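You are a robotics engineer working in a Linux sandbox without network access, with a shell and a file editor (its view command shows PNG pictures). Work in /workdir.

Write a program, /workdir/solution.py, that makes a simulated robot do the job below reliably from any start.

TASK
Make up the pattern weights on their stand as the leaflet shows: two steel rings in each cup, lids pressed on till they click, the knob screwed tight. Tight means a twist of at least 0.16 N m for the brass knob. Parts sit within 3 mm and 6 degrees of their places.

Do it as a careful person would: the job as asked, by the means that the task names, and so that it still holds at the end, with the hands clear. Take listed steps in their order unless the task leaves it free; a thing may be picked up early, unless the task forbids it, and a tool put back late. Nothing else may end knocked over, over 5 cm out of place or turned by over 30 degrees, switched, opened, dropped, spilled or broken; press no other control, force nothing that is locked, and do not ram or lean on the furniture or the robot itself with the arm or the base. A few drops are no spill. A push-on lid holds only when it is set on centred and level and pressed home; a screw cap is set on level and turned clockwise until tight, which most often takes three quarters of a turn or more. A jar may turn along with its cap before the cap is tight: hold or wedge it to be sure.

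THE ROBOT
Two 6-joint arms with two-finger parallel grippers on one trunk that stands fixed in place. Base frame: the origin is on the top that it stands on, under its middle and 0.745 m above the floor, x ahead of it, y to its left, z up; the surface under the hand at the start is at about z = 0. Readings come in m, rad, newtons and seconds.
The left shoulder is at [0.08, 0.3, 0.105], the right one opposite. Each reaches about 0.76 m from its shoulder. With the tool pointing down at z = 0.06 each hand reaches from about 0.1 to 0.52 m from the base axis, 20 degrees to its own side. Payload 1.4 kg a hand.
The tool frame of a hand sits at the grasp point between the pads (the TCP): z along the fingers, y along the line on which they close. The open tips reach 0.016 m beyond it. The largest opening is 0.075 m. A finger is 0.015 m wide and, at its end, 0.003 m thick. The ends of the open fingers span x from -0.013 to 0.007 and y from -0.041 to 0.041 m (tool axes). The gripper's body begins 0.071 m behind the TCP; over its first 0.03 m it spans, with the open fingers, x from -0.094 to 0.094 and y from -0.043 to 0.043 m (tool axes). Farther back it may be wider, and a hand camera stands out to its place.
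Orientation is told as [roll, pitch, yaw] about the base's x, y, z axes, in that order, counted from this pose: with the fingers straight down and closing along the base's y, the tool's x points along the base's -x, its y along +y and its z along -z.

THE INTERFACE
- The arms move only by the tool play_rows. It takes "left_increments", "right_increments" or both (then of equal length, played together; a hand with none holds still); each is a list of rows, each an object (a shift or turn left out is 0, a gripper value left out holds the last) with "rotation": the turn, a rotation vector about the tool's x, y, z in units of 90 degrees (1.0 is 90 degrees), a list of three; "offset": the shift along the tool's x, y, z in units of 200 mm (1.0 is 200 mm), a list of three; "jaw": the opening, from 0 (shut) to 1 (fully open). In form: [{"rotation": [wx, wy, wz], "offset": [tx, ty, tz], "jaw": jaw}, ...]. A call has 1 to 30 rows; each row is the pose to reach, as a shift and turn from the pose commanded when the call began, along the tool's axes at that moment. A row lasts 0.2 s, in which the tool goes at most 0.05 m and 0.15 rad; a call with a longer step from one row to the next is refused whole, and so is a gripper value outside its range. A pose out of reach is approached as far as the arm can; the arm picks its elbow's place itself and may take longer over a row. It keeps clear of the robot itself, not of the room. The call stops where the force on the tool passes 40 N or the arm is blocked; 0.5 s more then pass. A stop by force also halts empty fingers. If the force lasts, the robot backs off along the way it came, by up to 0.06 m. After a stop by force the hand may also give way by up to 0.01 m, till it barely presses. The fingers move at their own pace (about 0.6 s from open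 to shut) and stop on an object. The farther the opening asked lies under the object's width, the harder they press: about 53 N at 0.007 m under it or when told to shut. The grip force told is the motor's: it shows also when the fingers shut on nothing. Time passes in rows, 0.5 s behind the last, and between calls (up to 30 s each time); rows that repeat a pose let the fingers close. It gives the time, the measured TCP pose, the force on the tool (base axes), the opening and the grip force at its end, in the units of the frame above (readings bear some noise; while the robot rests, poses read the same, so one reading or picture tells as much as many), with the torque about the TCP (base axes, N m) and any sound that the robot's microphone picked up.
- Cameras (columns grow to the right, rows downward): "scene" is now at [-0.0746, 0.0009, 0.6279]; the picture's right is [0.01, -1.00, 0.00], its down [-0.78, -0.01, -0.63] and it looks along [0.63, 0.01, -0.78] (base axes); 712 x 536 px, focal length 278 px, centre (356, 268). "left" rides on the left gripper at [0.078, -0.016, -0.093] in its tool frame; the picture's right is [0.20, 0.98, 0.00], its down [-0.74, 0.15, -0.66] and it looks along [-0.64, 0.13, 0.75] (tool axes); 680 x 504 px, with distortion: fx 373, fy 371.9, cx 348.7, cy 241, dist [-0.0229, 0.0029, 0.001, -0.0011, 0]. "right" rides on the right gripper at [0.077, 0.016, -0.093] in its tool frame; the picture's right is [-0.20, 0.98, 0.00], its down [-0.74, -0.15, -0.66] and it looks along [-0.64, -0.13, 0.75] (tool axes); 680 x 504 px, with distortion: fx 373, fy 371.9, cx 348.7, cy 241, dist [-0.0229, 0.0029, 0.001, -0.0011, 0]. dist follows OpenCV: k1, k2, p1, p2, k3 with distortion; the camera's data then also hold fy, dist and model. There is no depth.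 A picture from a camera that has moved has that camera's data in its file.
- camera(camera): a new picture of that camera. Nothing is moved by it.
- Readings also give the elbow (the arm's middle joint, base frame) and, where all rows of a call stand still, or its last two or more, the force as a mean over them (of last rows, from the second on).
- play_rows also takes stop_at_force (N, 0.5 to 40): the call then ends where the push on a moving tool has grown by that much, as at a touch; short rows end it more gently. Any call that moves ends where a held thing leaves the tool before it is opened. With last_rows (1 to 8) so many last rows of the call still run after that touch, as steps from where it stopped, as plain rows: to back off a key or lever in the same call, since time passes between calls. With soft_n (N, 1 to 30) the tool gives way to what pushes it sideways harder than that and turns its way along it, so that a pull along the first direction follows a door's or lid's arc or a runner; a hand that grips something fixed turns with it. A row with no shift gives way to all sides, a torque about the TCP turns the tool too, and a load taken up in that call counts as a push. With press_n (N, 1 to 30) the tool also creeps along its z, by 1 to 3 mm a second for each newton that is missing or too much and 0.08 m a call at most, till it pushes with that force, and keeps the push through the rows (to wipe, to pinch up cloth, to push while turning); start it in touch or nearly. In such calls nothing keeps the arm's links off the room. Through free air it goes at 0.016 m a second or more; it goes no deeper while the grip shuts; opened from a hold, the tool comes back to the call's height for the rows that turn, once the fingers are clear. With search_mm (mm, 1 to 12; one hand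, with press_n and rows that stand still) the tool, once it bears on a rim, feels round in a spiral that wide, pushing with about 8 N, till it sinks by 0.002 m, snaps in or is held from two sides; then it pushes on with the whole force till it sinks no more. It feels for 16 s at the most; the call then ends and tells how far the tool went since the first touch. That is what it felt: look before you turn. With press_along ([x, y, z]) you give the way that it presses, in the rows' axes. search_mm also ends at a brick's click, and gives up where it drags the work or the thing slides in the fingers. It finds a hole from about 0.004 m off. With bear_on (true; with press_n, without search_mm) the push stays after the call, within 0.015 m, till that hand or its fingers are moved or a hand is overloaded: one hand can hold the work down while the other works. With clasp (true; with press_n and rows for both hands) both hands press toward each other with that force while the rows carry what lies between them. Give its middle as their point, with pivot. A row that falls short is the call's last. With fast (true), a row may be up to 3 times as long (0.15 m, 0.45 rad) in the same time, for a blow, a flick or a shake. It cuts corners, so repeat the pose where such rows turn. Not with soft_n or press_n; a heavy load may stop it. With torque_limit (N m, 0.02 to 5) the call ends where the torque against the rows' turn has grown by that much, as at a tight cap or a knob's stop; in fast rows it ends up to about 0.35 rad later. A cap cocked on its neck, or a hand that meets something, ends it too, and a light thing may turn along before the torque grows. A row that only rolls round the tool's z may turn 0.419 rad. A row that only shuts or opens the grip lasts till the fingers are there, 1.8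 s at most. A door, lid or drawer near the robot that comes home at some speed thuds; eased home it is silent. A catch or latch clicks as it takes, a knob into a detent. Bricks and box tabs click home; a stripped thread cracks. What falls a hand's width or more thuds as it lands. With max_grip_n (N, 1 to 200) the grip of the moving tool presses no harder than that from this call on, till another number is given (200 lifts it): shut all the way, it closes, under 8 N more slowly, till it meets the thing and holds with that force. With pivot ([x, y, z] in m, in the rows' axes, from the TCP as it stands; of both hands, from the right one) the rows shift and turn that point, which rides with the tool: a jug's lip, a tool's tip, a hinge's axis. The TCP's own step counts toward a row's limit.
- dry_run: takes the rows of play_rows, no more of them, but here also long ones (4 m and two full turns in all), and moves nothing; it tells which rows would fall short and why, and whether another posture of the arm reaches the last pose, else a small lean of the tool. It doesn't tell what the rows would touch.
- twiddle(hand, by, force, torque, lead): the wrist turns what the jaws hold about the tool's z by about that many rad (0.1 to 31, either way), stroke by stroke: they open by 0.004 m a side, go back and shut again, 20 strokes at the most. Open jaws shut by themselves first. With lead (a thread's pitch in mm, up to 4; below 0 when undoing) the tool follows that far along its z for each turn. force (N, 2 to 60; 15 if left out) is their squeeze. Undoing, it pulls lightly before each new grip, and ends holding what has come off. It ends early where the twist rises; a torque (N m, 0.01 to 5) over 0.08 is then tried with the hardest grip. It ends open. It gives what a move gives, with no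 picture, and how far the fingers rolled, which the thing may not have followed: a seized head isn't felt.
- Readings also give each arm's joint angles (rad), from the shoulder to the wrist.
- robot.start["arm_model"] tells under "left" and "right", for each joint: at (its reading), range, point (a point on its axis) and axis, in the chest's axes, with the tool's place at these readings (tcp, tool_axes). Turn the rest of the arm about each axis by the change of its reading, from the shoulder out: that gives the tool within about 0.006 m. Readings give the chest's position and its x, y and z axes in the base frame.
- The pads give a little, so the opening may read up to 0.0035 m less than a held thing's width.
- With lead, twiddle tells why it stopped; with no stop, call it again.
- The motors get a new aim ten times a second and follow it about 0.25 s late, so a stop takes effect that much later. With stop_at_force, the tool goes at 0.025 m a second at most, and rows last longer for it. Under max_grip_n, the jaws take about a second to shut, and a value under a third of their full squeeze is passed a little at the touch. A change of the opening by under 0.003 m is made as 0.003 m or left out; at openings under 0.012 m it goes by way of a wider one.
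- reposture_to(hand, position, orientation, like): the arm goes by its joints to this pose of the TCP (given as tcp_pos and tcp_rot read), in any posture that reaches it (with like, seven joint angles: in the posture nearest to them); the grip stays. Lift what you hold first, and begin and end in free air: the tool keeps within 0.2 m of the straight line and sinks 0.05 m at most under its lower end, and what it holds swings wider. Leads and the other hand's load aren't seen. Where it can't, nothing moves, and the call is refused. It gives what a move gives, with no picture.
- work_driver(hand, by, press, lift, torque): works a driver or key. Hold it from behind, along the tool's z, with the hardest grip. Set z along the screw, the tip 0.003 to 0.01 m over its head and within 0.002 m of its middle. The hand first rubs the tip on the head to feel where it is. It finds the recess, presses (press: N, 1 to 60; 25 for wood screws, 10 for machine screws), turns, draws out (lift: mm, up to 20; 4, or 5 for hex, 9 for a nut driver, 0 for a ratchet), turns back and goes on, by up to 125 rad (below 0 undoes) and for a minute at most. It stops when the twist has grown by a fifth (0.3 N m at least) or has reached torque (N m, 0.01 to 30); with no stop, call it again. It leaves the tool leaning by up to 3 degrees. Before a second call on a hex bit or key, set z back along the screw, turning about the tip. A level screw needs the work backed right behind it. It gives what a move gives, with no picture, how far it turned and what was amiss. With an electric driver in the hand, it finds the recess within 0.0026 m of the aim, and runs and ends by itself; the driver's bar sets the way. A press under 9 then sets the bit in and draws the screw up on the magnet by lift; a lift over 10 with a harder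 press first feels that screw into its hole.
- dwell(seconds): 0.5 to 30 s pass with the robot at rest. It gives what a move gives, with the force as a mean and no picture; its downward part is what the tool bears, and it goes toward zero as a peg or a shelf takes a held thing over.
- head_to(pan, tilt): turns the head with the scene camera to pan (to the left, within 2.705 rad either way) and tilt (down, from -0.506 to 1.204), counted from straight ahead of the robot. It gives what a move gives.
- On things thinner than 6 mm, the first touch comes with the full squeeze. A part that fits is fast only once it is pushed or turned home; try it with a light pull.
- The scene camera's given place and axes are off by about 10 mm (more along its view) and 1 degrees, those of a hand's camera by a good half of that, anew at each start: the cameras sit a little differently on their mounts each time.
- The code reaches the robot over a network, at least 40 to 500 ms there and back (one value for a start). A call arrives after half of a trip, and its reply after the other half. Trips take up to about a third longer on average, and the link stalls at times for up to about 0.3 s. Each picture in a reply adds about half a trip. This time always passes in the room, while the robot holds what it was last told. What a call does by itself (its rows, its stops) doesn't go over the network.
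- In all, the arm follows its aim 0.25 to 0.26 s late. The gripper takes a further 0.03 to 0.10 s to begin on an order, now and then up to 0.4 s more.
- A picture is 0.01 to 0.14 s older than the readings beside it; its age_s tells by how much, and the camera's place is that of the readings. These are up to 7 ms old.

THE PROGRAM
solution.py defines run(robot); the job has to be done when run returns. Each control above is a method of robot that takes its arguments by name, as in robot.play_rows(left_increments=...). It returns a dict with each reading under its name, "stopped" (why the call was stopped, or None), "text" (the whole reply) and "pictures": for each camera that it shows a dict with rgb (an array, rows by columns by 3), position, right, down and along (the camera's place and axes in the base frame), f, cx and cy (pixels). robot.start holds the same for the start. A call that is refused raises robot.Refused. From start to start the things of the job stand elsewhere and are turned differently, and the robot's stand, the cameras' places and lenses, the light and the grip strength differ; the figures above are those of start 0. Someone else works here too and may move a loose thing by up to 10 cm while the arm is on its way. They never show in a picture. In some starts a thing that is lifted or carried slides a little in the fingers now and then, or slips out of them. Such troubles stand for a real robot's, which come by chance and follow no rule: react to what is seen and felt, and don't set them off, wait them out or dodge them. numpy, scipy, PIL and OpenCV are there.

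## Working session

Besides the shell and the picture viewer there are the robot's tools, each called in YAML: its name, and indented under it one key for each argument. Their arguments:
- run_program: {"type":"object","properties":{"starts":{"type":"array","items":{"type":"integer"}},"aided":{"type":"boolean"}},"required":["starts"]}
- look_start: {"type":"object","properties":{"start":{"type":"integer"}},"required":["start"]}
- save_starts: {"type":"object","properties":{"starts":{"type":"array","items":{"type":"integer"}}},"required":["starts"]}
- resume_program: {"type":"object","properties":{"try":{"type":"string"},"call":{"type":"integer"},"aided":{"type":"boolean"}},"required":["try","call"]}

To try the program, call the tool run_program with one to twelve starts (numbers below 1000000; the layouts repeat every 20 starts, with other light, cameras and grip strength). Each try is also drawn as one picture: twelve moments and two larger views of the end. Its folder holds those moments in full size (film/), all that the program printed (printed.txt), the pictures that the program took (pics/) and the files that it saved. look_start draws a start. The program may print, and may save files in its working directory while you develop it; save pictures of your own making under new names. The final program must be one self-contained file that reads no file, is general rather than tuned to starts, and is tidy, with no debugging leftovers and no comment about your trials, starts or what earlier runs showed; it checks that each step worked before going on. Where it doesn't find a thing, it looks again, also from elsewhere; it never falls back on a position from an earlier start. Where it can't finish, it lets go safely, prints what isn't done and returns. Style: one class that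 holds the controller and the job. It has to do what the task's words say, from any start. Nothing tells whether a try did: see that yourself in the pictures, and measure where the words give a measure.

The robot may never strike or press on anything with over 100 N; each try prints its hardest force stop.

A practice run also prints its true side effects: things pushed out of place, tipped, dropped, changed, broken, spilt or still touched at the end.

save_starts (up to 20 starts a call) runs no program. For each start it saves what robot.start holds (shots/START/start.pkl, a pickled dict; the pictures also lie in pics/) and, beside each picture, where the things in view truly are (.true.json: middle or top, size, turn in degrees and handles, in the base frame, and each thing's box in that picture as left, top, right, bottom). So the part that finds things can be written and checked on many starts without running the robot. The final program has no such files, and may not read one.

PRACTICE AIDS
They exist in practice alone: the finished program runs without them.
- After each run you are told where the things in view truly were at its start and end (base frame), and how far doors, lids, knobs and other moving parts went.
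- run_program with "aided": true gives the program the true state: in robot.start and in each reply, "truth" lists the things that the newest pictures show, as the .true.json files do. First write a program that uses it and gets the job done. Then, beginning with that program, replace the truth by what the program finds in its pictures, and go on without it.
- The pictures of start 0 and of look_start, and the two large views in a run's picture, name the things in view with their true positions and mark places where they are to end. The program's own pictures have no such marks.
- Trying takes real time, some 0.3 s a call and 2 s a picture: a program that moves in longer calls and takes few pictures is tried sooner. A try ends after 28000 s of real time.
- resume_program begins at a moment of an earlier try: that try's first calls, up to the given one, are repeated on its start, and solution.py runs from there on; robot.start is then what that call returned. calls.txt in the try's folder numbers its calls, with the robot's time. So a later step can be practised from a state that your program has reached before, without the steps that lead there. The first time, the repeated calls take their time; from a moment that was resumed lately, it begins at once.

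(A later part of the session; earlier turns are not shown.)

```bash
cd /workdir && cat src/a.py
```

```text
"""Make up the pattern weights on their stand.

The hand cameras calibrate both arms on the things of the job. Each part is then found by its
colour and outline, taken level with the fingers leaning forward, and threaded onto the rod.
Poses are 4 x 4 matrices; lengths are in metres and angles in radians unless noted.
"""
from functools import partial
from itertools import islice, product
from types import SimpleNamespace

import cv2
import numpy as np
from scipy.spatial.transform import Rotation

MM = 0.001
UP = np.array([0.0, 0.0, 1.0])
SIXTH = np.pi / 3
FINGERS_DOWN = np.diag([-1.0, 1.0, -1.0])
MAP_STEP = 0.002

TRAY_FLOOR, BASE_TOP, ROD_TOP = 0.005, 0.0235, 0.165
CUP_HEIGHT, CUP_DEPTH = 0.027, 0.0232
FULL_OPENING = 0.075
FINGERTIP = np.array([6.4, 0.0, 16.5]) * MM          # the lowest corner of the leaning pads
JOINTS = [0, 1, 3, 4, 5, 6]
RAISED = np.array([-0.27, 1.68, 1.13, 1.57, 0.0])   # joints 2 to 6 with the hand high and near
TRAIL = np.array([5, 9, 12, 12, 9, 7]) * 1e-3        # how far friction keeps a joint behind
STIFFNESS = np.array([80, 80, 80, 10, 10, 10])       # of the joints, in N m per radian
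# An arm's errors: joint offsets, a shift of the whole, the camera's seat and the joints' play.
OFFSETS, SHIFT, SEAT, PLAY = slice(0, 6), slice(6, 9), slice(9, 15), slice(15, 21)
USUAL_ERRORS = np.r_[np.zeros(15), 0.002, 0.0004, 0.0002, 0.0004, 0.0008, 0.0004]
ERROR_SPREAD = np.r_[[0.01] * 3, [0.06] * 3, [0.015] * 3, [0.005] * 3, [0.007] * 3, 0.001, [0.0004] * 5]
VIEW_SPREAD = np.array([0.0002] * 3 + [0.001] * 3)
ROOT_PLATE = 0.053                                   # behind the TCP; the rod's top has to stay off it
MAP_CERTAINTY = np.diag(np.array([0.0015, 0.0015, 0.001]) ** -2)
PUSH = 28                                            # on a lid, in newtons
PULSE = (0.07, 0.55, 1, 1, 1, 0.55, 0.2, 0)          # the shares of that push, row by row
GAP = 0.007                                          # between an open finger and the part
HOVER = 0.012                                        # of a part over the rod while it is aimed
FIRM_GRIP = 45                                       # in newtons
KNOB_PINCH = 0.1605                                  # height of the fingertips that turn the knob
FREE_RUN = 10 * np.pi                                # of the knob, to just short of the pincushion
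KNOB_GRIP = 56                                       # in newtons; it slips before the thread is harmed
TIGHT = 0.38                                         # in N m: the twist asked for and the stack's drag
# Balls (tool frame: x, y, z, radius) around the fingers, the body's plate and the camera.
HAND_BALLS = np.array([[0, 0, 5, 42], [-20, 0, -40, 55], [-44, 0, -85, 75], [85, 0, -102, 32]]) * MM
BODY_BALLS = np.array([[85, 0, -102, 19], [-80, 35, -80, 22], [-80, -35, -80, 22]]) * MM
FINGER_BALLS = np.array([[0, 1, 11, 6], [-4, 2, -2, 8], [-18, 2, -8, 8], [-3, 7, -24, 10], [-32, 5, -26, 10]]) * MM


# ---------------------------------------------------------------- geometry

def pose(position=(0, 0, 0), turn=(0, 0, 0)):
    result = np.eye(4)
    result[:3, :3] = cv2.Rodrigues(np.array(turn, float))[0]
    result[:3, 3] = position
    return result


def upright(position, yaw=0.0):
    return pose(position, yaw * UP)


def apply(frame, points):
    return np.asarray(points) @ frame[:3, :3].T + frame[:3, 3]


def twist(step, pivot):
    """The motion that turns by step[3:] about the pivot and shifts by step[:3]."""
    return pose(pivot + step[:3], step[3:]) @ pose(-pivot)


def twist_basis(pivot):
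    """Maps a small twist about the pivot to the same twist about the origin."""
    basis = np.eye(6)
    basis[:3, 3:] = np.cross(pivot, np.eye(3)).T
    return basis


def turn_between(start, end):
    return Rotation.from_matrix(end[:3, :3] @ start[:3, :3].T).as_rotvec()


def glide(start, end, pace, turn_pace):
    """Poses that lead straight from start to end, in steps no longer than the paces."""
    step = np.r_[end[:3, 3] - start[:3, 3], turn_between(start, end)]
    count = int(max(np.linalg.norm(step[:3]) / pace, np.linalg.norm(step[3:]) / turn_pace)) + 1
    return [twist(step * share, start[:3, 3]) @ start for share in np.arange(1, count + 1) / count]


def yaw_of(frame):
    return np.arctan2(frame[1, 0], frame[0, 0])


def tilt_of(frame):
    return np.arccos(min(frame[2, 2], 1.0))


def wrap(angle, period=2 * np.pi):
    return (angle + period / 2) % period - period / 2


def toward(heading):
    return np.array([np.cos(heading), np.sin(heading), 0.0])


def hand_pose(position, pitch, heading, roll=0.0):
    """Tool pose with the fingers leaning by pitch from the vertical toward the heading."""
    result = pose(position)
    result[:3, :3] = Rotation.from_euler('xyz', [roll, -pitch, heading]).as_matrix() @ FINGERS_DOWN
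    return result


def axes_pose(position, axes):
    result = pose(position)
    result[:3, :3] = Rotation.from_matrix(np.transpose(axes)).as_matrix()
    return result


# ---------------------------------------------------------------- shapes (given in mm)

def loop(radius, height, sides=48):
    """Corners of a regular polygon with the given inner radius and a flat facing along x."""
    angles = (np.arange(sides) + 0.5) * 2 * np.pi / sides
    corner = radius / np.cos(np.pi / sides)
    return MM * np.c_[corner * np.cos(angles), corner * np.sin(angles), np.full(sides, height)]


def lathe(profile, sides=48):
    return np.vstack([loop(radius, height, sides) for radius, height in profile])


def slab(inset, height):
    """Outline of the stand's base, a rectangle with round corners."""
    corner = loop(CORNER - inset, height, 24)
    return corner + np.sign(corner) * [95 - CORNER, 64.7 - CORNER, 0] * MM


def shape(solids=(), creases=(), rims=(), lines=()):
    """Convex solids give silhouettes; creases show on the near side, rims from above."""
    return SimpleNamespace(solids=solids, creases=creases, rims=rims, lines=lines)


def stand_shape(covered_to):
    rod = lathe([(4.95, min(covered_to / MM, 150)), (4.95, 151), (4, 153)], 24)
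    stud = lathe([(3, 153), (3, 164), (2, 165)], 24)
    base = np.vstack([slab(0, 0), slab(0, 21.8)])
    return shape([base, rod, stud], [slab(0.3, 21.7)])


def finger_shape(opening, mirror):
    return shape(lines=[(np.array(edge) * MM + [0, side * opening / 2, 0]) * [1, mirror, 1]
                        for side, *edge in FINGER_EDGES])


CORNER = 10
RING = shape([lathe([(22.3, 0.3), (22.3, 6.8), (21.95, 7.55)])], [loop(21.95, 7.55)], [loop(6, 8)])
CUP = shape([lathe([(27.6, 0), (28, 0.7), (28, 26.4)], 6)], [loop(28, 26.4, 6)], [loop(24.3, 27.05, 6)])
LID = shape([lathe([(28, 5.6), (28, 12.05)], 6)], [loop(28, 12.05, 6)], [loop(5.3, 13.1)])
HELD_LID = shape(LID.solids, LID.creases + [loop(23, 0, 6)], LID.rims)
CUSHION = shape([lathe([(25.3, 0), (27.9, 13.5), (27.3, 17.5), (25.2, 21), (22, 23.5), (18, 24.5)])])
KNOB = shape([lathe([(13.6, 0), (13.6, 16), (12.3, 18.3), (7, 19.6)])])


def part_kind(model, hue, side, width, height, pinch, sinks=0.0, hexagonal=False):
    """A part is held with the fingertips pinch above its underside, and sinks into the one below."""
    return SimpleNamespace(shape=model, hue=hue, side=side, width=width * MM, height=height * MM,
                           pinch=pinch * MM, sinks=sinks * MM, hexagonal=hexagonal,
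                           radius=width * MM * (0.58 if hexagonal else 0.5))


COLOURS = {'white': 'grey', 'wooden': 'wood', 'purple': 'purple'}
KINDS = {
    **{f'{colour} cup': part_kind(CUP, hue, 'left', 56, 27, 16, hexagonal=True)
       for colour, hue in COLOURS.items()},
    **{f'{colour} lid': part_kind(LID, hue, 'left', 56, 13.2, 5, 5.5, hexagonal=True)
       for colour, hue in COLOURS.items()},
    'ring': part_kind(RING, 'grey', 'right', 45, 8, 0),
    'pincushion': part_kind(CUSHION, 'red', 'right', 56, 25, 10),
    'knob': part_kind(KNOB, 'brass', 'right', 28, 20, 5),
}

STEPS = [step for colour in COLOURS for step in (f'{colour} cup', 'ring', 'ring', f'{colour} lid')]
STEPS += ['pincushion', 'knob']

FINGER_EDGES = [(1, (6.46, 23.81, -50.38), (6.41, 3.97, -2.48)),
                (1, (6.27, 6.78, -6.03), (6.19, 3.53, 12.88)),
                (1, (-49.17, 2.3, -33.02), (-2.72, -0.46, 19.61)),
                (-1, (-47.03, -1.99, -30.39), (-10.75, 0.28, 10.33)),
                (-1, (-2.36, 0.05, 16.37), (1.53, -0.07, 16.59)),
                (-1, (6.65, -21.73, -45.78), (6.35, -4.5, -3.95)),
                (-1, (6.38, -6.74, -7.59), (6.32, -2.92, 14.05))]
FINGER_SOLIDS = [MM * np.array(corners) for corners in (
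    [(6.4, 0, 16.6), (-6, 0, 16.6), (6.4, 3, 16.6), (6.4, 7.8, -11.6), (-31, 0, -11.6),
     (6.4, 0, -11.6)],
    [(6.4, 7.8, -11.6), (-31, 0, -11.6), (6.4, 0, -11.6), (6.4, 26, -54), (-50, 0, -33),
     (-62, 0, -66), (6.4, 0, -66), (6.4, 27, -66)])]

# Edges are sought in brightness and, with more weight, in two colour differences.
CONTRAST = np.float32([[0.5, 0.5, 0.5], [0.9, -1.8, 0.9], [0.9, 0, -0.9]]).T
NO_FIT = SimpleNamespace(place=np.eye(4), quality=0.0, count=0, matches=[])

# Hues as (R + B - 2 G, R - B) of the logarithms, counted from the green of the table.
HUES = {'green': (-0.03, -0.03), 'grey': (0.2, 0.0), 'wood': (0.115, 0.465),
        'purple': (0.76, -0.09), 'red': (0.89, 0.68), 'brass': (-0.31, 0.77)}


# ---------------------------------------------------------------- pictures

def make_view(picture):
    """Frees a picture of distortion and prepares it for the search of edges and colours."""
    focal = np.array([picture['f'], picture.get('fy', picture['f'])])
    centre = np.array([picture['cx'], picture['cy']])
    lens = np.array([[focal[0], 0, centre[0]], [0, focal[1], centre[1]], [0, 0, 1]])
    image = picture['rgb'].astype(np.float32)
    grid = cv2.initUndistortRectifyMap(lens, np.array(picture.get('dist', [0] * 5), float), None,
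                                       lens, image.shape[1::-1], cv2.CV_32FC1)
    image = cv2.remap(image, *grid, cv2.INTER_CUBIC, borderMode=cv2.BORDER_REPLICATE)
    image = cv2.GaussianBlur(np.clip(image, 0, 255), (0, 0), 0.7)
    camera = axes_pose(picture['position'], [picture[k] for k in ('right', 'down', 'along')])
    return SimpleNamespace(image=image, contrast=image @ CONTRAST, focal=focal, centre=centre,
                           camera=camera, slopes=None, hidden=np.zeros(image.shape[:2], bool))


def project(view, points):
    local = apply(np.linalg.inv(view.camera), points)
    return local[..., :2] / np.maximum(local[..., 2:], 0.005) * view.focal + view.centre


def in_sight(view, pixels, margin=3):
    height, width = view.hidden.shape
    column, row = np.moveaxis(pixels.round().astype(int), -1, 0)
    inside = (column >= margin) & (column < width - margin) & (row >= margin) & (row < height - margin)
    return inside & ~view.hidden[row.clip(0, height - 1), column.clip(0, width - 1)]


def cover(view, solids, margin=2):
    """The pixels that the convex solids cover, with a margin."""
    mask = np.zeros(view.hidden.shape, np.uint8)
    for solid in solids:
        cv2.fillConvexPoly(mask, cv2.convexHull(project(view, solid).round().astype(np.int32)), 1)
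    return cv2.dilate(mask, np.ones((2 * margin + 1,) * 2)) > 0


def without(view, mask):
    """The same view, but no edge is sought under the mask."""
    return SimpleNamespace(**{**vars(view), 'hidden': view.hidden | mask, 'slopes': None})


def sample(image, pixels):
    pixels = pixels.astype(np.float32)
    return cv2.remap(image, pixels[..., 0], pixels[..., 1], cv2.INTER_LINEAR,
                     borderMode=cv2.BORDER_REPLICATE)


def outline(view, model, place, spacing=4.0):
    """Points on the visible edges of a shape (in its own frame), their pixels and normals."""
    eye = apply(np.linalg.inv(place), view.camera[:3, 3])
    edges = [np.array(line)[None] for line in model.lines]
    for solid in model.solids:
        order = cv2.convexHull(project(view, apply(place, solid)).astype(np.float32), returnPoints=False)
        edges.append(np.stack([solid[order[:, 0]], solid[np.roll(order[:, 0], -1)]], 1))
    for whole, loops in ((False, model.creases), (True, model.rims)):
        for corners in loops:
            if eye[2] > corners[0, 2]:
                sides = np.stack([corners, np.roll(corners, -1, 0)], 1)
                outward = np.cross(sides[:, 1] - sides[:, 0], UP)
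                edges.append(sides[whole | (np.sum(outward * (eye - corners), 1) > 0)])
    if not edges:
        return np.zeros((0, 3)), np.zeros((0, 2)), np.zeros((0, 2))
    edges = np.concatenate(edges)
    ends = project(view, apply(place, edges))
    runs = ends[:, 1] - ends[:, 0]
    lengths = np.linalg.norm(runs, axis=1).clip(1e-6, 1500)
    reach = np.cumsum(lengths)
    marks = np.arange(spacing / 2, reach[-1], spacing)
    index = np.searchsorted(reach, marks)
    share = 1 - (reach[index] - marks) / lengths[index]
    points = edges[index, 0] + (edges[index, 1] - edges[index, 0]) * share[:, None]
    pixels = project(view, apply(place, points))
    normals = runs[index, ::-1] * [-1, 1] / lengths[index, None]
    seen = in_sight(view, pixels)
    return points[seen], pixels[seen], normals[seen]


def match_edges(view, model, place, span):
    """Pairs each outline point with the best edge within span pixels along its normal."""
    points, pixels, normals = outline(view, model, place)
    if len(points) == 0:
        return None
    steps = np.arange(-span - 1.5, span + 1.6, 0.5)
    colours = sample(view.contrast, pixels[:, None] + normals[:, None] * steps[:, None])
    slope = np.linalg.norm(colours[:, 4:] - colours[:, :-4], axis=2)
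    steps = steps[2:-2]
    is_peak = (slope[:, 1:-1] >= slope[:, :-2]) & (slope[:, 1:-1] >= slope[:, 2:])
    merit = is_peak * np.minimum(slope[:, 1:-1], 45) * np.exp(-0.5 * (steps[1:-1] / (0.8 * span)) ** 2)
    best, rows = merit.argmax(1) + 1, np.arange(len(points))
    before, peak, after = (slope[rows, best + k] for k in (-1, 0, 1))
    offset = steps[best] + 0.25 * np.clip((before - after) / np.minimum(before - 2 * peak + after, -1e-6), -2, 2)
    weights = np.clip((peak - 5) / 12, 0, 1) * (merit.max(1) > 0)
    return SimpleNamespace(view=view, points=points, pixels=pixels + normals * offset[:, None],
                           normals=normals, weights=weights)


def edge_errors(match, place):
    """Pixel errors of a match and their derivatives by a twist of the shape about the origin."""
    view, points = match.view, apply(place, match.points)
    local = apply(np.linalg.inv(view.camera), points)
    depth = np.maximum(local[:, 2:], 0.005)
    errors = np.sum((match.pixels - project(view, points)) * match.normals, 1)
    across = match.normals * view.focal / depth
    slope = np.c_[across, -np.sum(across * local[:, :2] / depth, 1)] @ view.camera[:3, :3].T
    return errors, np.c_[slope, np.cross(points, slope)]


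def refine(views, model, guess, spread, spans=(6, 4, 3, 2, 2), pivot=None, start=None):
    """Fits a shape to the edges in the views, given a guess with its spread along its own axes.

    The result holds the place, the share of the outline that lies on edges, and the matches.
    """
    pivot = guess[:3, 3] if pivot is None else pivot
    place, scaled = guess if start is None else start, np.kron(np.eye(2), guess[:3, :3]) * spread
    for span in spans:
        matches = [m for m in (match_edges(view, model, place, span) for view in views) if m]
        if not matches:
            return NO_FIT
        trust = np.concatenate([m.weights for m in matches])
        errors, slopes = map(np.concatenate, zip(*(edge_errors(m, place) for m in matches)))
        moved = apply(place @ np.linalg.inv(guess), pivot)
        so_far = np.linalg.solve(scaled, np.r_[moved - pivot, turn_between(guess, place)])
        slopes, step = slopes @ twist_basis(moved) @ scaled, np.zeros(6)
        for scale in np.geomspace(0.7 * span, max(0.7, 0.2 * span), 5):
            weights = trust / (1 + ((errors - slopes @ step) / scale) ** 2) ** 2
            certainty = slopes.T @ (slopes * weights[:, None]) + np.eye(6)
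            step = np.linalg.solve(certainty, slopes.T @ (weights * errors) - so_far)
        place = twist(scaled @ step, moved) @ place
    on_edge = (np.abs(errors - slopes @ step) < 1.0) & (trust > 0.3)
    for match in matches:
        match.weights, weights = np.split(weights, [len(match.weights)])
    return SimpleNamespace(place=place, quality=on_edge.mean(), count=len(errors), matches=matches,
                           certainty=certainty / np.outer(spread, spread))


def shift_grid(*axes):
    """All sums of steps along the axes, each given as (direction, reach, step)."""
    shifts = np.zeros((1, 3))
    for direction, reach, step in axes:
        steps = np.arange(-round(reach / step), round(reach / step) + 1) * step
        shifts = (shifts[:, None] + np.outer(steps, direction)).reshape(-1, 3)
    return shifts


def search(view, model, places, shifts):
    """For each place, the shifted one that best lays the shape on edges; the best ones first."""
    if view.slopes is None:
        smooth = cv2.GaussianBlur(view.contrast, (0, 0), 1.5)
        along_x, along_y = cv2.Sobel(smooth, -1, 1, 0) / 8, cv2.Sobel(smooth, -1, 0, 1) / 8
        strengths = np.array([np.linalg.norm(along_x * np.cos(a) + along_y * np.sin(a), axis=2)
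                              for a in np.arange(8) * np.pi / 8], np.float32)
        excess = (strengths - np.roll(strengths, 4, 0)).clip(-3, None)
        view.slopes = np.pad(excess / (np.abs(excess) + 5) * ~view.hidden, ((0, 0), (1, 1), (1, 1)))
    found, to_camera = [], np.linalg.inv(view.camera)
    moves = np.float32(shifts @ view.camera[:3, :3])[:, None]
    for place in places:
        points, _, normals = outline(view, model, place, 6.0)
        if len(points) < 6:
            continue
        directions = np.round(np.arctan2(normals[:, 1], normals[:, 0]) / (np.pi / 8)).astype(int) % 8
        local = np.float32(apply(to_camera @ place, points)) + moves
        column, row = ((local[..., k] / np.maximum(local[..., 2], 0.005) * view.focal[k] + view.centre[k] + 1.5)
                       .clip(0, view.slopes.shape[2 - k] - 1).astype(int) for k in (0, 1))
        votes = view.slopes[directions, row, column].mean(1)
        found.append((votes.max(), pose(shifts[votes.argmax()]) @ place))
    return [place for _, place in sorted(found, key=lambda entry: -entry[0])]


def best_fit(view, model, guess, starts, spread, spans=(4, 3, 2, 2), pivot=None):
    """The fit from several starts that has the most support."""
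    fits = [refine([view], model, start if guess is None else guess, spread, spans, pivot, start)
            for start in starts]
    return max(fits, key=support, default=NO_FIT)


def support(fit):
    return fit.count * (fit.quality - 0.55)


def shows_rims(view, model, place):
    """Tells whether the holes and inner rims of a shape lie on edges, as far as they are in view."""
    match = match_edges(view, shape(rims=model.rims), place, 2) if model.rims else None
    return match is None or np.mean((np.abs(edge_errors(match, place)[0]) < 1.3) & (match.weights > 0.3)) > 0.55


def sighted(view, point):
    """A point from one view with its certainty: high across the line of sight, low along it."""
    ray = point - view.camera[:3, 3]
    along = np.outer(ray, ray) / (ray @ ray)
    return point, (np.eye(3) - along) / 0.0005 ** 2 + along / 0.006 ** 2


def blend(*estimates):
    """The likeliest point, given estimates of it as (point, certainty)."""
    return np.linalg.solve(sum(certainty for _, certainty in estimates),
                           sum(certainty @ point for point, certainty in estimates))


def seen_share(view, model, place):
    return in_sight(view, project(view, apply(place, model.solids[0]))).mean()


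def hue_of(colours):
    red, green, blue = np.moveaxis(np.log(colours + 8), -1, 0)
    return np.stack([red + blue - 2 * green, red - blue], -1)


def table_map(view, height):
    """The view laid out on a level plane: its grid, the hue there, and where it was seen."""
    grid = np.stack(np.meshgrid(np.arange(0.05, 0.66, MAP_STEP), np.arange(-0.68, 0.68, MAP_STEP),
                                [height], indexing='ij'), -1)[:, :, 0]
    pixels = project(view, grid)
    sight = grid - view.camera[:3, 3]
    steep = -sight[..., 2] > 0.3 * np.linalg.norm(sight, axis=2)
    return grid, hue_of(sample(view.image, pixels.clip(-9, 2000))), in_sight(view, pixels) & steep


def table_green(view):
    """The hue of the table, which is the greenest wide area in view."""
    _, hues, seen = table_map(view, 0.0)
    hues = hues[seen]
    return np.median(hues[hues[:, 0] < np.percentile(hues[:, 0], 60)], 0)


def hue_names(hues, green):
    distances = np.linalg.norm((hues - green)[..., None, :] - np.array(list(HUES.values())), axis=-1)
    return np.array(list(HUES))[distances.argmin(-1)]


def green_around(view, green, kind, place):
    """The share of green beside a part, which tells it from a drawing on the leaflet."""
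    pixels = project(view, apply(place, loop(kind.radius / MM + 9, 0)))[None]
    seen = in_sight(view, pixels)
    return np.sum(seen & (hue_names(hue_of(sample(view.image, pixels)), green) == 'green')) / max(seen.sum(), 1)


def disc(radius, size):
    return cv2.circle(np.zeros((size, size), np.float32), (size // 2,) * 2, round(radius / MAP_STEP), 1, -1)


def share_under(pattern, mask, seen):
    """The share of a pattern that the mask fills, for each place of the pattern on the map."""
    counted, found = (cv2.filter2D(np.float32(layer), -1, np.float32(pattern / pattern.sum()))
                      for layer in (seen, mask & seen))
    return found / np.maximum(counted, 0.6)


def colour_spots(view, green):
    """Round patches that may be parts, as (hue, place, score), the likeliest first."""
    grid, hues, seen = table_map(view, 0.016)
    names, spots = hue_names(hues, green), []
    for hue, radius in {kind.hue: kind.width / 2 for kind in KINDS.values()}.items():
        around = disc(radius + 0.018, 51) - disc(radius + 0.008, 51)
        score = (share_under(disc(radius, 51), names == hue, seen)
                 - 0.6 * share_under(around, names == hue, seen)
                 - 0.4 * share_under(around, names != 'green', seen))
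        score = cv2.GaussianBlur(score, (0, 0), 1.5)
        is_top = (score > 0.3) & (score == cv2.dilate(score, disc(0.03, 31).astype(np.uint8)))
        for point, value in zip(grid[is_top], score[is_top]):
            if all(other != hue or flat_distance(point, near) > 0.03 for other, near, _ in spots):
                spots.append((hue, point, value))
    return sorted(spots, key=lambda spot: -spot[2])


def stand_spot(view, green):
    """Rough place of the stand, from the grey rectangle of its base, with a score up to 1."""
    grid, hues, seen = (layer[::2, ::2] for layer in table_map(view, 0.016))
    grey, best = hue_names(hues, green) == 'grey', (-1.0, None)
    across = 2 * MAP_STEP * np.stack(np.mgrid[-35:36, -35:36], -1)
    for yaw in np.arange(0, np.pi, 0.04):
        beyond = (np.abs(across @ upright(UP, yaw)[:2, :2]) - [0.095, 0.065]).max(2)
        score = (share_under((beyond < 0) & (beyond > -0.02), grey, seen)
                 - share_under((beyond > 0.004) & (beyond < 0.016), grey, seen))
        if score.max() > best[0]:
            best = score.max(), upright(grid.reshape(-1, 3)[score.argmax()] * [1, 1, 0], yaw)
    return best


# ---------------------------------------------------------------- kinematics

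def chain(arm, joints):
    """The tool pose at these joint angles and each joint's twist about the origin."""
    frame, points, axes = np.eye(4), [], []
    for point, axis, change in zip(arm.points, arm.axes, joints - arm.zero):
        points.append(apply(frame, point))
        axes.append(frame[:3, :3] @ axis)
        joint = pose(turn=axis * change)
        joint[:3, 3] = point - joint[:3, :3] @ point
        frame = frame @ joint
    return frame @ arm.tool, np.c_[np.cross(points, axes), axes].T


def tool_pose(arm, joints):
    """Where the tool truly is when the joints read these angles."""
    return pose(arm.errors[SHIFT]) @ chain(arm, joints + arm.errors[OFFSETS])[0]


def camera_pose(arm, joints, trailing):
    """Where the hand camera truly is, and how its pose changes with the arm's errors."""
    tool, screws = chain(arm, joints + arm.errors[OFFSETS] - arm.errors[PLAY] * trailing)
    tool = pose(arm.errors[SHIFT]) @ tool
    camera = tool @ twist(arm.errors[SEAT], arm.mount[:3, 3]) @ arm.mount
    mount = twist_basis(camera[:3, 3]) @ np.kron(np.eye(2), tool[:3, :3])
    return camera, np.c_[screws, np.eye(6, 3), mount, -screws * trailing]


def tip_slopes(arm, joints):
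    """How the fingertips shift with each joint."""
    tool, screws = chain(arm, joints)
    return (twist_basis(-apply(tool, FINGERTIP)) @ screws)[:3]


def joint_step(arm, joints, target):
    """A step of the joints toward a pose of the bare chain, and the size of the miss before it."""
    tool, screws = chain(arm, joints)
    miss = np.r_[target[:3, 3] - tool[:3, 3], 0.2 * turn_between(tool, target)]
    slopes = twist_basis(-tool[:3, 3]) @ screws * [[1], [1], [1], [0.2], [0.2], [0.2]]
    return np.linalg.solve(slopes.T @ slopes + 1e-5 * np.eye(6), slopes.T @ miss), np.linalg.norm(miss)


def solve_joints(arm, target, near=None, margin=0.06):
    """Joint readings that bring the tool truly to the target, or None if it is out of reach."""
    target = pose(-arm.errors[SHIFT]) @ target
    joints = np.r_[bearing(arm, target[:3, 3]) * arm.mirror, RAISED] if near is None else near + arm.errors[OFFSETS]
    for _ in range(30):
        step, miss = joint_step(arm, joints, target)
        if miss < 2e-5:
            joints = joints - arm.errors[OFFSETS]
            free = np.minimum(joints - arm.limits[:, 0], arm.limits[:, 1] - joints)
            return joints if free.min() > margin and joints[2] > 0.4 else None
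        joints = joints + step * min(1, 0.4 / np.abs(step).max())
    return None


def bearing(arm, point):
    return np.arctan2(point[1] - arm.points[0][1], point[0] - arm.points[0][0])


def flat_distance(one, other):
    return np.linalg.norm((np.asarray(one) - other)[..., :2], axis=-1)
```

```bash
cd /workdir && cat src/b.py
```

```text
# ---------------------------------------------------------------- the controller and the job

class PatternWeights:
    """Controls both arms and makes up the weights."""

    def __init__(self, robot):
        self.robot = robot
        self.reply = robot.start
        self.arms = {side: self.make_arm(side) for side in ('left', 'right')}
        self.greens = {}
        self.things = []
        self.sightings = []
        self.stand = None
        self.stack_top = BASE_TOP
        self.trays = []
        self.failed_grips = []
        self.done = []
        self.cup_turn = 0.0
        self.open_lids = 0
        self.stud = None
        self.knob_turned = 0.0

    def make_arm(self, side):
        model, mirror = self.reply['arm_model'][side], 1 if side == 'right' else -1
        chest = axes_pose(self.reply['chest position'], self.reply['chest axes'])
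        axes = np.array(model['axis'])[JOINTS] @ chest[:3, :3].T
        arm = SimpleNamespace(
            side=side, mirror=mirror, errors=USUAL_ERRORS.copy(), mount_prior=None,
            held=None, jaw=FULL_OPENING,
            zero=np.array(model['at'])[JOINTS], limits=np.array(model['range'])[JOINTS],
            points=apply(chest, np.array(model['point'])[JOINTS]),
            axes=axes / np.linalg.norm(axes, axis=1, keepdims=True),
            tool=chest @ axes_pose(model['tcp'], model['tool_axes']),
            mount=axes_pose([0.0773, 0.016 * mirror, -0.0933],
                            [(-0.2027 * mirror, 0.9792, 0), (-0.7385, -0.1529 * mirror, -0.6567),
                             (-0.6431, -0.133 * mirror, 0.7541)]))
        arm.told_mount = np.linalg.inv(self.read_pose(arm)) @ make_view(self.reply['pictures'][side]).camera
        self.rest_aim(arm)
        return arm

    # ------------------------------------------------------------ readings and motion

    def listen(self, reply):
        """Counts the lids that are heard to click home or to spring open."""
        heard = ' '.join(line for line in reply['text'].splitlines() if line.startswith('heard'))
        self.open_lids = max(self.open_lids + heard.count('pop') - heard.count('snap') - heard.count('click'), 0)
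        return reply

    def read_pose(self, arm):
        roll, pitch, yaw = self.reply[f'{arm.side}_tcp_rot']
        return hand_pose(self.reply[f'{arm.side}_tcp_pos'], -pitch, yaw, roll)

    def joints(self, arm, read_pose=None):
        """The joint readings, made finer by the tool pose that was read with them."""
        target = self.read_pose(arm) if read_pose is None else read_pose
        joints = np.array(self.reply[f'{arm.side}_joint angles'])[JOINTS]
        return joints + joint_step(arm, joints, target)[0]

    def tool(self, arm):
        return tool_pose(arm, self.joints(arm) - arm.errors[PLAY] * arm.trailing)

    def other(self, arm):
        return self.arms['left' if arm.side == 'right' else 'right']

    def opening(self, arm):
        return self.reply[f'{arm.side}_opening']

    def rest_aim(self, arm):
        """After a stop the robot counts its next rows from where the arm has got to."""
        arm.aim = self.joints(arm)
        arm.command = chain(arm, arm.aim)[0]
        arm.trailing = np.zeros(6)

    def play(self, arm, path, lead=True, **options):
        """Sends rows that lead through the sets of joint angles; tells whether all of them were played."""
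        commands, speed = [arm.command], 3 if options.get('fast') else 1
        for joints in path:
            arm.trailing = np.clip(arm.trailing + (joints - arm.aim) / 0.006, -1, 1) * lead
            arm.aim = joints
            arm.command = chain(arm, joints + (TRAIL + arm.errors[PLAY]) * arm.trailing)[0]
            commands += glide(commands[-1], arm.command, 0.049 * speed, 0.148 * speed)
        for first in range(0, len(commands) - 1, 30):
            rows = [{'offset': (step[:3, 3] / 0.2).tolist(), 'jaw': arm.jaw / FULL_OPENING,
                     'rotation': (turn_between(np.eye(4), step) / (np.pi / 2)).tolist()}
                    for step in np.linalg.inv(commands[first]) @ commands[first + 1:first + 31]]
            self.reply = self.listen(self.robot.play_rows(**{f'{arm.side}_increments': rows}, **options))
            if self.reply['stopped'] or 'as far as the arm can' in self.reply['text']:
                self.rest_aim(arm)
                return False
        return True

    @staticmethod
    def swing_path(arm, start, end, pace=0.03):
        """Joint angles, one set a row, that ease from start to end."""
        tools = [chain(arm, joints)[0] for joints in np.linspace(start, end, 9)]
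        need = max(max(np.linalg.norm(b[:3, 3] - a[:3, 3]), 0.3 * np.linalg.norm(turn_between(a, b)))
                   for a, b in zip(tools, tools[1:]))
        count = int(np.ceil(8 * need / pace)) + 1
        strides = np.r_[0.5, np.ones(count - 1), 0.5]
        return [start + (end - start) * share for share in np.cumsum(strides) / strides.sum()] + [end]

    def line(self, arm, target, pace=0.015, **options):
        """Moves the tool straight to the target; tells whether it got there unstopped."""
        path = [arm.aim]
        for tool in glide(tool_pose(arm, arm.aim), target, pace, pace / 0.15):
            path.append(solve_joints(arm, tool, path[-1], 0.0))
            if path[-1] is None:
                return False
        return self.play(arm, path[1:] + path[-1:], **options)

    def shift(self, arm, offset, **options):
        return self.line(arm, pose(offset) @ tool_pose(arm, arm.aim), **options)

    def settle(self, arm, target, within=0.0012):
        """Brings the tool to a nearby target, with a dying shake that frees the joints of friction."""
        for _ in range(3):
            goal = solve_joints(arm, target, arm.aim, 0.0)
            if goal is None:
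                return False
            sway = tip_slopes(arm, goal) * [[1], [1], [2]]
            stroke = min(TRAIL * list(product((1, -1), repeat=6)), key=lambda way: np.linalg.norm(sway @ way))
            shake = [goal + stroke * size * (-1) ** (row // 2) for row, size in enumerate(np.linspace(2.0, 0.5, 18))]
            if not self.play(arm, self.swing_path(arm, arm.aim, goal)[:-2] + shake + [goal], lead=False):
                return False
            arm.command = chain(arm, (goal + self.joints(arm)) / 2)[0]
            if np.linalg.norm(self.tool(arm)[:3, 3] - target[:3, 3]) < within:
                break
        return True

    def set_jaw(self, arm, opening, **options):
        arm.jaw = float(np.clip(opening, 0, FULL_OPENING))
        self.play(arm, [arm.aim] * 3, **options)

    def obstacles(self, skip=None):
        """Upright cylinders (x, y, radius, top) around what stands on the table."""
        found = [(0, 0, 9, 0.013)]
        found += [(*thing.place[:2, 3], thing.kind.radius, thing.place[2, 3] + thing.kind.height)
                  for thing in self.things if thing is not skip]
        if self.stand:
            centre = self.stand.place[:2, 3]
            found += [(*centre, 0.008, ROD_TOP), (*centre, 0.033, self.stack_top)]
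            found += [(*apply(self.stand.place, [x, y, 0])[:2], 0.047, BASE_TOP)
                      for x in (-0.063, 0, 0.063) for y in (-0.032, 0.032)]
        return np.array(found)

    @staticmethod
    def clearance(tool, balls, obstacles):
        centres = apply(tool, balls[:, :3])[:, None]
        beside = np.maximum(flat_distance(centres[..., :2], obstacles[:, :2]) - obstacles[:, 2], 0)
        above = np.maximum(centres[..., 2] - obstacles[:, 3], 0)
        return (np.hypot(beside, above) - balls[:, 3:]).min()

    def hand_gap(self, arm, tool):
        """The room between this hand, at a pose, and the other hand with all that is under it."""
        centres = apply(tool_pose(self.other(arm), self.other(arm).aim), HAND_BALLS[:, :3])
        return min(self.clearance(tool, HAND_BALLS, np.array([[x, y, 0, z]])) - radius
                   for (x, y, z), radius in zip(centres, HAND_BALLS[:, 3]))

    @staticmethod
    def camera_room(arm, joints):
        """How far the camera, on its stalk, is from the arm's own base."""
        return flat_distance((chain(arm, joints)[0] @ arm.mount)[:3, 3], arm.points[0])

    def clears_arm(self, arm, joints):
        return self.camera_room(arm, joints) > 0.13

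    def reachable(self, arm, target, bend=0.55):
        """Joint angles for a pose, with the elbow bent enough for the arm to follow well, or None."""
        joints = solve_joints(arm, target)
        return joints if joints is not None and joints[2] > bend and self.clears_arm(arm, joints) else None

    def swing(self, arm, goal):
        """Swings the arm to these joint angles, by way of a raised posture where needed."""
        obstacles = self.obstacles()
        start = arm.aim
        up, down = np.r_[start[0], RAISED], np.r_[goal[0], RAISED]
        paths, scores = [], []
        for stops in ([goal], [up, goal], [down, goal], [up, down, goal]):
            path = sum((self.swing_path(arm, a, b) for a, b in zip([start] + stops, stops)), [])
            tools = [tool_pose(arm, joints) for joints in [start] + path]
            gaps = np.array([(self.clearance(tool, HAND_BALLS, obstacles), self.hand_gap(arm, tool)) for tool in tools])
            wanted = np.minimum(0.025, gaps[[0, -1]].min(0) - 0.002)
            paths.append(path)
            scores.append(np.minimum(gaps.min(0) - wanted, 0).sum()
                          - 0.01 * (not all(self.clears_arm(arm, joints) for joints in path)))
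            if scores[-1] == 0:
                break
        return self.play(arm, paths[int(np.argmax(scores))]) and self.catch_up(arm)

    def catch_up(self, arm, within=0.003):
        """Where a free hand has come to rest well off its aim, it goes on from there to the aim."""
        here, goal = self.joints(arm), arm.aim
        if np.linalg.norm(tip_slopes(arm, goal) @ (here - goal)) < within:
            return True
        arm.aim, arm.command = here, chain(arm, here + (TRAIL + arm.errors[PLAY]) * arm.trailing)[0]
        return self.play(arm, self.swing_path(arm, here, goal))

    def travel(self, arm, target):
        goal = solve_joints(arm, target, margin=0.02)
        return goal is not None and self.swing(arm, goal)

    def park(self, arm):
        goal = np.r_[-0.9, RAISED]
        if np.abs(goal - arm.aim).max() > 0.05:
            self.swing(arm, goal)

    def vantage(self, arm, point, pitch, swivel=0.0, distance=0.24, lift=0.0, wary=False):
        """Joint angles, as near to the wish as can be, from which the camera sees a point.

        The point shows beyond the fingertips, or with lift so many radians nearer to them.
        A wary hand stays above the rod or well away from it, as the stand may have been moved.
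        """
        obstacles = self.obstacles()
        changes = sorted(product(np.arange(-0.75, 0.5, 0.15), np.arange(-1.6, 1.7, 0.2), (-0.05, 0, 0.05)),
                         key=lambda change: np.abs(change) @ [2, 1, 6])
        for room, (lean, turn, farther) in product((0.04, 0.026), changes):
            heading, slant = bearing(arm, point) + swivel + turn, pitch + lean + 0.4 + lift
            eye = point + (distance + farther) * (np.cos(slant) * UP - np.sin(slant) * toward(heading))
            target = hand_pose((0, 0, 0), pitch + lean, heading)
            target[:3, 3] = eye - apply(target, arm.mount[:3, 3])
            if wary and target[2, 3] < ROD_TOP + 0.025 and flat_distance(target[:3, 3], point) < 0.155:
                continue
            if (flat_distance(eye, arm.points[0]) > 0.12 and self.hand_gap(arm, target) > room
                    and self.clearance(target, HAND_BALLS, obstacles) > 0.03):
                joints = self.reachable(arm, target)
                if joints is not None:
                    return joints
        return None

    # ------------------------------------------------------------ seeing

    def scene_view(self):
        view = make_view(self.listen(self.robot.camera(camera='scene'))['pictures']['scene'])
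        self.greens.setdefault('scene', table_green(view))
        return view

    def hand_view(self, arm):
        view = make_view(self.listen(self.robot.camera(camera=arm.side))['pictures'][arm.side])
        view.joints = self.joints(arm, view.camera @ np.linalg.inv(arm.told_mount))
        view.trailing = arm.trailing
        view.tool = tool_pose(arm, view.joints - arm.errors[PLAY] * arm.trailing)
        if arm.mount_prior is None:
            self.find_mount(arm, view)
        view.camera = camera_pose(arm, view.joints, view.trailing)[0]
        view = without(view, cover(view, self.finger_solids(arm, view.tool), 4))
        view.hidden[415:] = True
        if arm.side not in self.greens:
            self.greens[arm.side] = table_green(view)
        return view

    def finger_solids(self, arm, tool, sides=(1, -1)):
        half = [0, self.opening(arm) / 2, 0]
        return [apply(tool, (solid + half) * [1, side, 1]) for solid in FINGER_SOLIDS for side in sides]

    def find_mount(self, arm, view):
        """Finds how the camera sits on the hand from where it sees the fingers."""
        view.camera = arm.mount
        fingers, eye = finger_shape(self.opening(arm), arm.mirror), arm.mount[:3, 3]
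        right, down, along = arm.mount[:3, :3].T
        starts = search(view, fingers, [pose(along * depth) for depth in np.linspace(-0.012, 0.012, 7)],
                        shift_grid((right, 0.016, 0.0007), (down, 0.016, 0.0007)))
        fit = best_fit(view, fingers, np.eye(4), starts[:3], ERROR_SPREAD[SEAT], (8, 5, 3, 2, 2), eye)
        correction = np.linalg.inv(fit.place)
        arm.errors[SEAT] = np.r_[apply(correction, eye) - eye, turn_between(np.eye(4), correction)]
        arm.mount_prior = arm.errors[SEAT].copy(), fit.certainty
        return fit

    @staticmethod
    def fit_part(view, kind, point, doubt=1.0, reach=0.012):
        """Fits a part that stands near the point; doubt widens the spread of height and tilt."""
        ray = point - view.camera[:3, 3]
        step = 2.2 * np.linalg.norm(ray) / view.focal[0]
        shifts = shift_grid(((1, 0, 0), reach, step), ((0, 1, 0), reach, step))
        yaws = np.arange(8) * SIXTH / 8 if kind.hexagonal else [0.0]
        starts = search(view, kind.shape, [upright([*point[:2], TRAY_FLOOR], yaw) for yaw in yaws], shifts)
        if starts:
            deeper = [pose(ray / ray[2] * 0.001 * doubt * k) @ starts[0] for k in (-3, -1.5, 0, 1.5, 3)]
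            starts = search(view, kind.shape, deeper, shifts[np.abs(shifts).max(1) < 0.004])[:3]
        spread = [0.01, 0.01, 0.002 * doubt, 0.008 * doubt, 0.008 * doubt, 0.1]
        return best_fit(view, kind.shape, None, starts, spread)

    @staticmethod
    def fit_near(view, model, places, reach, leeway):
        """Fits a shape that is at one of the places, but for its height, which is known within reach."""
        starts = search(view, model, places, shift_grid((UP, reach, 0.0005), (view.camera[:3, 0], 0.003, 0.0005)))
        return best_fit(view, model, None, starts[:3], [leeway, leeway, 0.003, 0.02, 0.02, 0.1])

    def parts_in(self, view, green, doubt=1.0):
        """The parts that a view shows clearly, each with its name and fit."""
        fits = [(name, self.fit_part(view, kind, point, doubt))
                for hue, point, _ in colour_spots(view, green) for name, kind in KINDS.items()
                if kind.hue == hue and np.linalg.norm(point - view.camera[:3, 3]) < 0.4]
        taken, found = [], []
        for name, fit in sorted(fits, key=lambda entry: -support(entry[1])):
            kind = KINDS[name]
            if (fit.quality < 0.7 or not shows_rims(view, kind.shape, fit.place)
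                    or any(flat_distance(fit.place[:3, 3], point) < 0.03 for point in taken)):
                continue
            taken.append(fit.place[:3, 3])
            if seen_share(view, kind.shape, fit.place) > 0.5 and green_around(view, green, kind, fit.place) > 0.3:
                found.append((name, fit))
        return found

    def note_part(self, name, place):
        """Enters a part in the map, or gives the entry that it already has."""
        for thing in self.things:
            if thing.name == name and flat_distance(thing.place[:3, 3], place[:3, 3]) < 0.03:
                return thing
        thing = SimpleNamespace(name=name, kind=KINDS[name], place=upright([*place[:2, 3], TRAY_FLOOR], yaw_of(place)))
        self.things.append(thing)
        return thing

    def fit_stand(self, view, reach, doubt=1.0, place=None):
        """Fits the stand within reach of a place, by default where it was last known to be."""
        model, place = stand_shape(self.stack_top), self.stand.place if place is None else place
        if self.stack_top > BASE_TOP:
            stack = apply(place, lathe([(31, BASE_TOP / MM), (31, self.stack_top / MM)]))
            view = without(view, cover(view, [stack]) & ~cover(view, [apply(place, rod) for rod in model.solids[1:]], 6))
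        step = max(0.001, reach / 24)
        places = [pose(rise * doubt * UP) @ place @ upright((0, 0, 0), yaw)
                  for rise in (-0.002, 0, 0.002) for yaw in np.array([-1, 0, 1]) * reach]
        starts = search(view, model, places, shift_grid(((1, 0, 0), reach, step), ((0, 1, 0), reach, step)))
        spread = [reach, reach, 0.002 * doubt, 0.006 * doubt, 0.006 * doubt, 2 * reach]
        return best_fit(view, model, place, starts[:3], spread, (6, 4, 3, 2, 2))

    def spot_stand(self):
        """Finds the stand roughly, with the scene camera and the arms out of its way."""
        for arm in self.arms.values():
            self.park(arm)
        view = self.scene_view()
        score, place = stand_spot(view, self.greens['scene'])
        if score < 0.4:
            raise RuntimeError('the stand is not to be seen')
        self.stand = SimpleNamespace(kind=None, place=place)
        return view

    def view_stand(self, arm, pitch, swivel, doubt):
        """A view of the whole stand and its fit; a stand that was moved is sought anew."""
        for _ in range(3):
            goal = self.vantage(arm, self.stand.place[:3, 3] + 0.04 * UP, pitch, swivel, 0.33, 0.2, wary=True)
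            if goal is not None and self.swing(arm, goal):
                view = self.hand_view(arm)
                fit = self.fit_stand(view, 0.05, doubt)
                if fit.quality > 0.68:
                    return view, fit
            self.spot_stand()
            swivel += 0.15
        raise RuntimeError('the stand could not be measured')

    # ------------------------------------------------------------ calibration

    def sight(self, arm, view, fits):
        """Takes a view, with the things that were fitted in it, into the calibration."""
        self.sightings.append(SimpleNamespace(arm=arm, view=view, pairs=self.paired(fits), jitter=np.zeros(6)))
        view.slopes = None
        self.adjust()

    def paired(self, fits):
        """The matches of the good fits, each turned into the frame that its thing has in the map."""
        pairs = []
        for thing, fit in fits:
            if fit.quality > 0.68 and fit.count > 25:
                turned = yaw_of(fit.place) - yaw_of(thing.place)
                if thing.kind is None or thing.kind.hexagonal:
                    turned -= wrap(turned, SIXTH)
                fit.matches[0].points = apply(upright((0, 0, 0), turned), fit.matches[0].points)
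                pairs.append((thing, fit.matches[0]))
        return pairs

    def review_sightings(self):
        """Fits everything anew in each view, now that the cameras' places are nearly known."""
        spread = [0.003, 0.003, 0.002, 0.005, 0.005, 0.02]
        for sighting in self.sightings:
            view = sighting.view
            models = [(thing, stand_shape(BASE_TOP)) for thing, _ in sighting.pairs if thing.kind is None]
            models += [(thing, thing.kind.shape) for thing in self.things]
            sighting.pairs = self.paired([
                (thing, refine([view], model, thing.place, spread, (3, 2, 2))) for thing, model in models
                if seen_share(view, model, thing.place) > 0.5
                and np.linalg.norm(thing.place[:3, 3] - view.camera[:3, 3]) < 0.42])
        self.adjust()
        confirmed = [thing for sighting in self.sightings for thing, _ in sighting.pairs]
        self.things = [thing for thing in self.things if any(thing is other for other in confirmed)]

    def adjust(self):
        """Fits the arms' errors and the things' places to all sightings, and drops false ones."""
        while True:
            for _ in range(4):
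                misfits = self.adjust_once()
            worst = max(misfits, key=lambda misfit: misfit[0], default=(0.0,))
            if worst[0] < 2.0:
                return
            worst[1].pairs = [pair for pair in worst[1].pairs if pair is not worst[2]]

    def adjust_once(self):
        arms = list(self.arms.values())
        things = list({id(thing): thing for s in self.sightings for thing, _ in s.pairs}.values())
        sizes = [len(USUAL_ERRORS)] * len(arms) + [3] * len(things) + [6] * len(self.sightings)
        owners = arms + things + self.sightings
        columns = {id(owner): slice(end - size, end) for owner, size, end in zip(owners, sizes, np.cumsum(sizes))}
        normal, pull, misfits = np.eye(sum(sizes)), np.zeros(sum(sizes)), []
        for arm in arms:
            certainty, expected = np.diag(ERROR_SPREAD ** -2), USUAL_ERRORS.copy()
            at_rest = np.c_[(twist_basis(-arm.tool[:3, 3]) @ chain(arm, arm.zero)[1])[:3], np.eye(3, 15)]
            certainty += at_rest.T @ at_rest / 0.008 ** 2
            if arm.mount_prior:
                expected[SEAT], certainty[SEAT, SEAT] = arm.mount_prior
            normal[columns[id(arm)], columns[id(arm)]] = certainty
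            pull[columns[id(arm)]] = certainty @ (expected - arm.errors)
        for sighting in self.sightings:
            own = columns[id(sighting)]
            normal[own, own], pull[own] = np.diag(VIEW_SPREAD ** -2), -sighting.jitter / VIEW_SPREAD ** 2
            camera, by_errors = camera_pose(sighting.arm, sighting.view.joints, sighting.view.trailing)
            sighting.view.camera = twist(sighting.jitter, camera[:3, 3]) @ camera
            for pair in sighting.pairs:
                thing, match = pair
                errors, slopes = edge_errors(match, thing.place)
                basis = np.zeros((6, len(pull)))
                basis[:, columns[id(sighting.arm)]] = -by_errors
                basis[:, own] = -twist_basis(camera[:3, 3])
                basis[:, columns[id(thing)]] = twist_basis(thing.place[:3, 3])[:, [0, 1, 5]]
                if thing.kind and not thing.kind.hexagonal:
                    basis[:, columns[id(thing)].stop - 1] = 0
                weighted = slopes.T * match.weights / 4
                normal += basis.T @ (weighted @ slopes) @ basis
                pull += basis.T @ (weighted @ errors)
                misfits.append((np.sqrt(np.average(errors ** 2, weights=match.weights)), sighting, pair))
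        step = np.linalg.solve(normal, pull)
        for arm in arms:
            arm.errors += step[columns[id(arm)]]
        for sighting in self.sightings:
            sighting.jitter += step[columns[id(sighting)]]
        for thing in things:
            x, y, yaw = step[columns[id(thing)]]
            thing.place = upright(thing.place[:3, 3] + [x, y, 0], yaw_of(thing.place) + yaw)
        return misfits

    def calibrate(self):
        """Learns the errors of each arm from views of its tray and of the stand, and maps the parts."""
        for arm in self.arms.values():
            self.play(arm, self.swing_path(arm, arm.aim, np.r_[arm.aim[0], RAISED]))
        spots = colour_spots(self.spot_stand(), self.greens['scene'])
        spots = np.array([point for _, point, score in spots if score > 0.55])
        for arm in self.arms.values():
            middle = np.median(spots[(self.stand.place[1, 3] - spots[:, 1]) * arm.mirror > 0.08], 0)
            self.trays.append(middle)
            for pitch, swivel, distance, doubt in ((0.0, 0.0, 0.26, 5), (0.3, 0.4, 0.24, 5),
                                                   (0.3, -0.4, 0.24, 3), (0.65, 0.0, 0.22, 2)):
                goal = self.vantage(arm, middle + [0, swivel / 8, 0], pitch, swivel, distance, 0.2 - pitch / 6)
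                if goal is not None and self.swing(arm, goal):
                    view = self.hand_view(arm)
                    self.sight(arm, view, [(self.note_part(name, fit.place), fit)
                                           for name, fit in self.parts_in(view, self.greens[arm.side], doubt)])
            for index, (pitch, swivel) in enumerate(((0.35, 0.0), (0.5, 0.6), (0.5, -0.6))):
                view, fit = self.view_stand(arm, pitch, swivel, 2)
                if flat_distance(fit.place[:3, 3], self.stand.place[:3, 3]) > (0.01 if index else 0.025):
                    self.stand = SimpleNamespace(kind=None, place=upright([*fit.place[:2, 3], 0], yaw_of(fit.place)))
                self.sight(arm, view, [(self.stand, fit)])
            self.park(arm)
        self.review_sightings()
```

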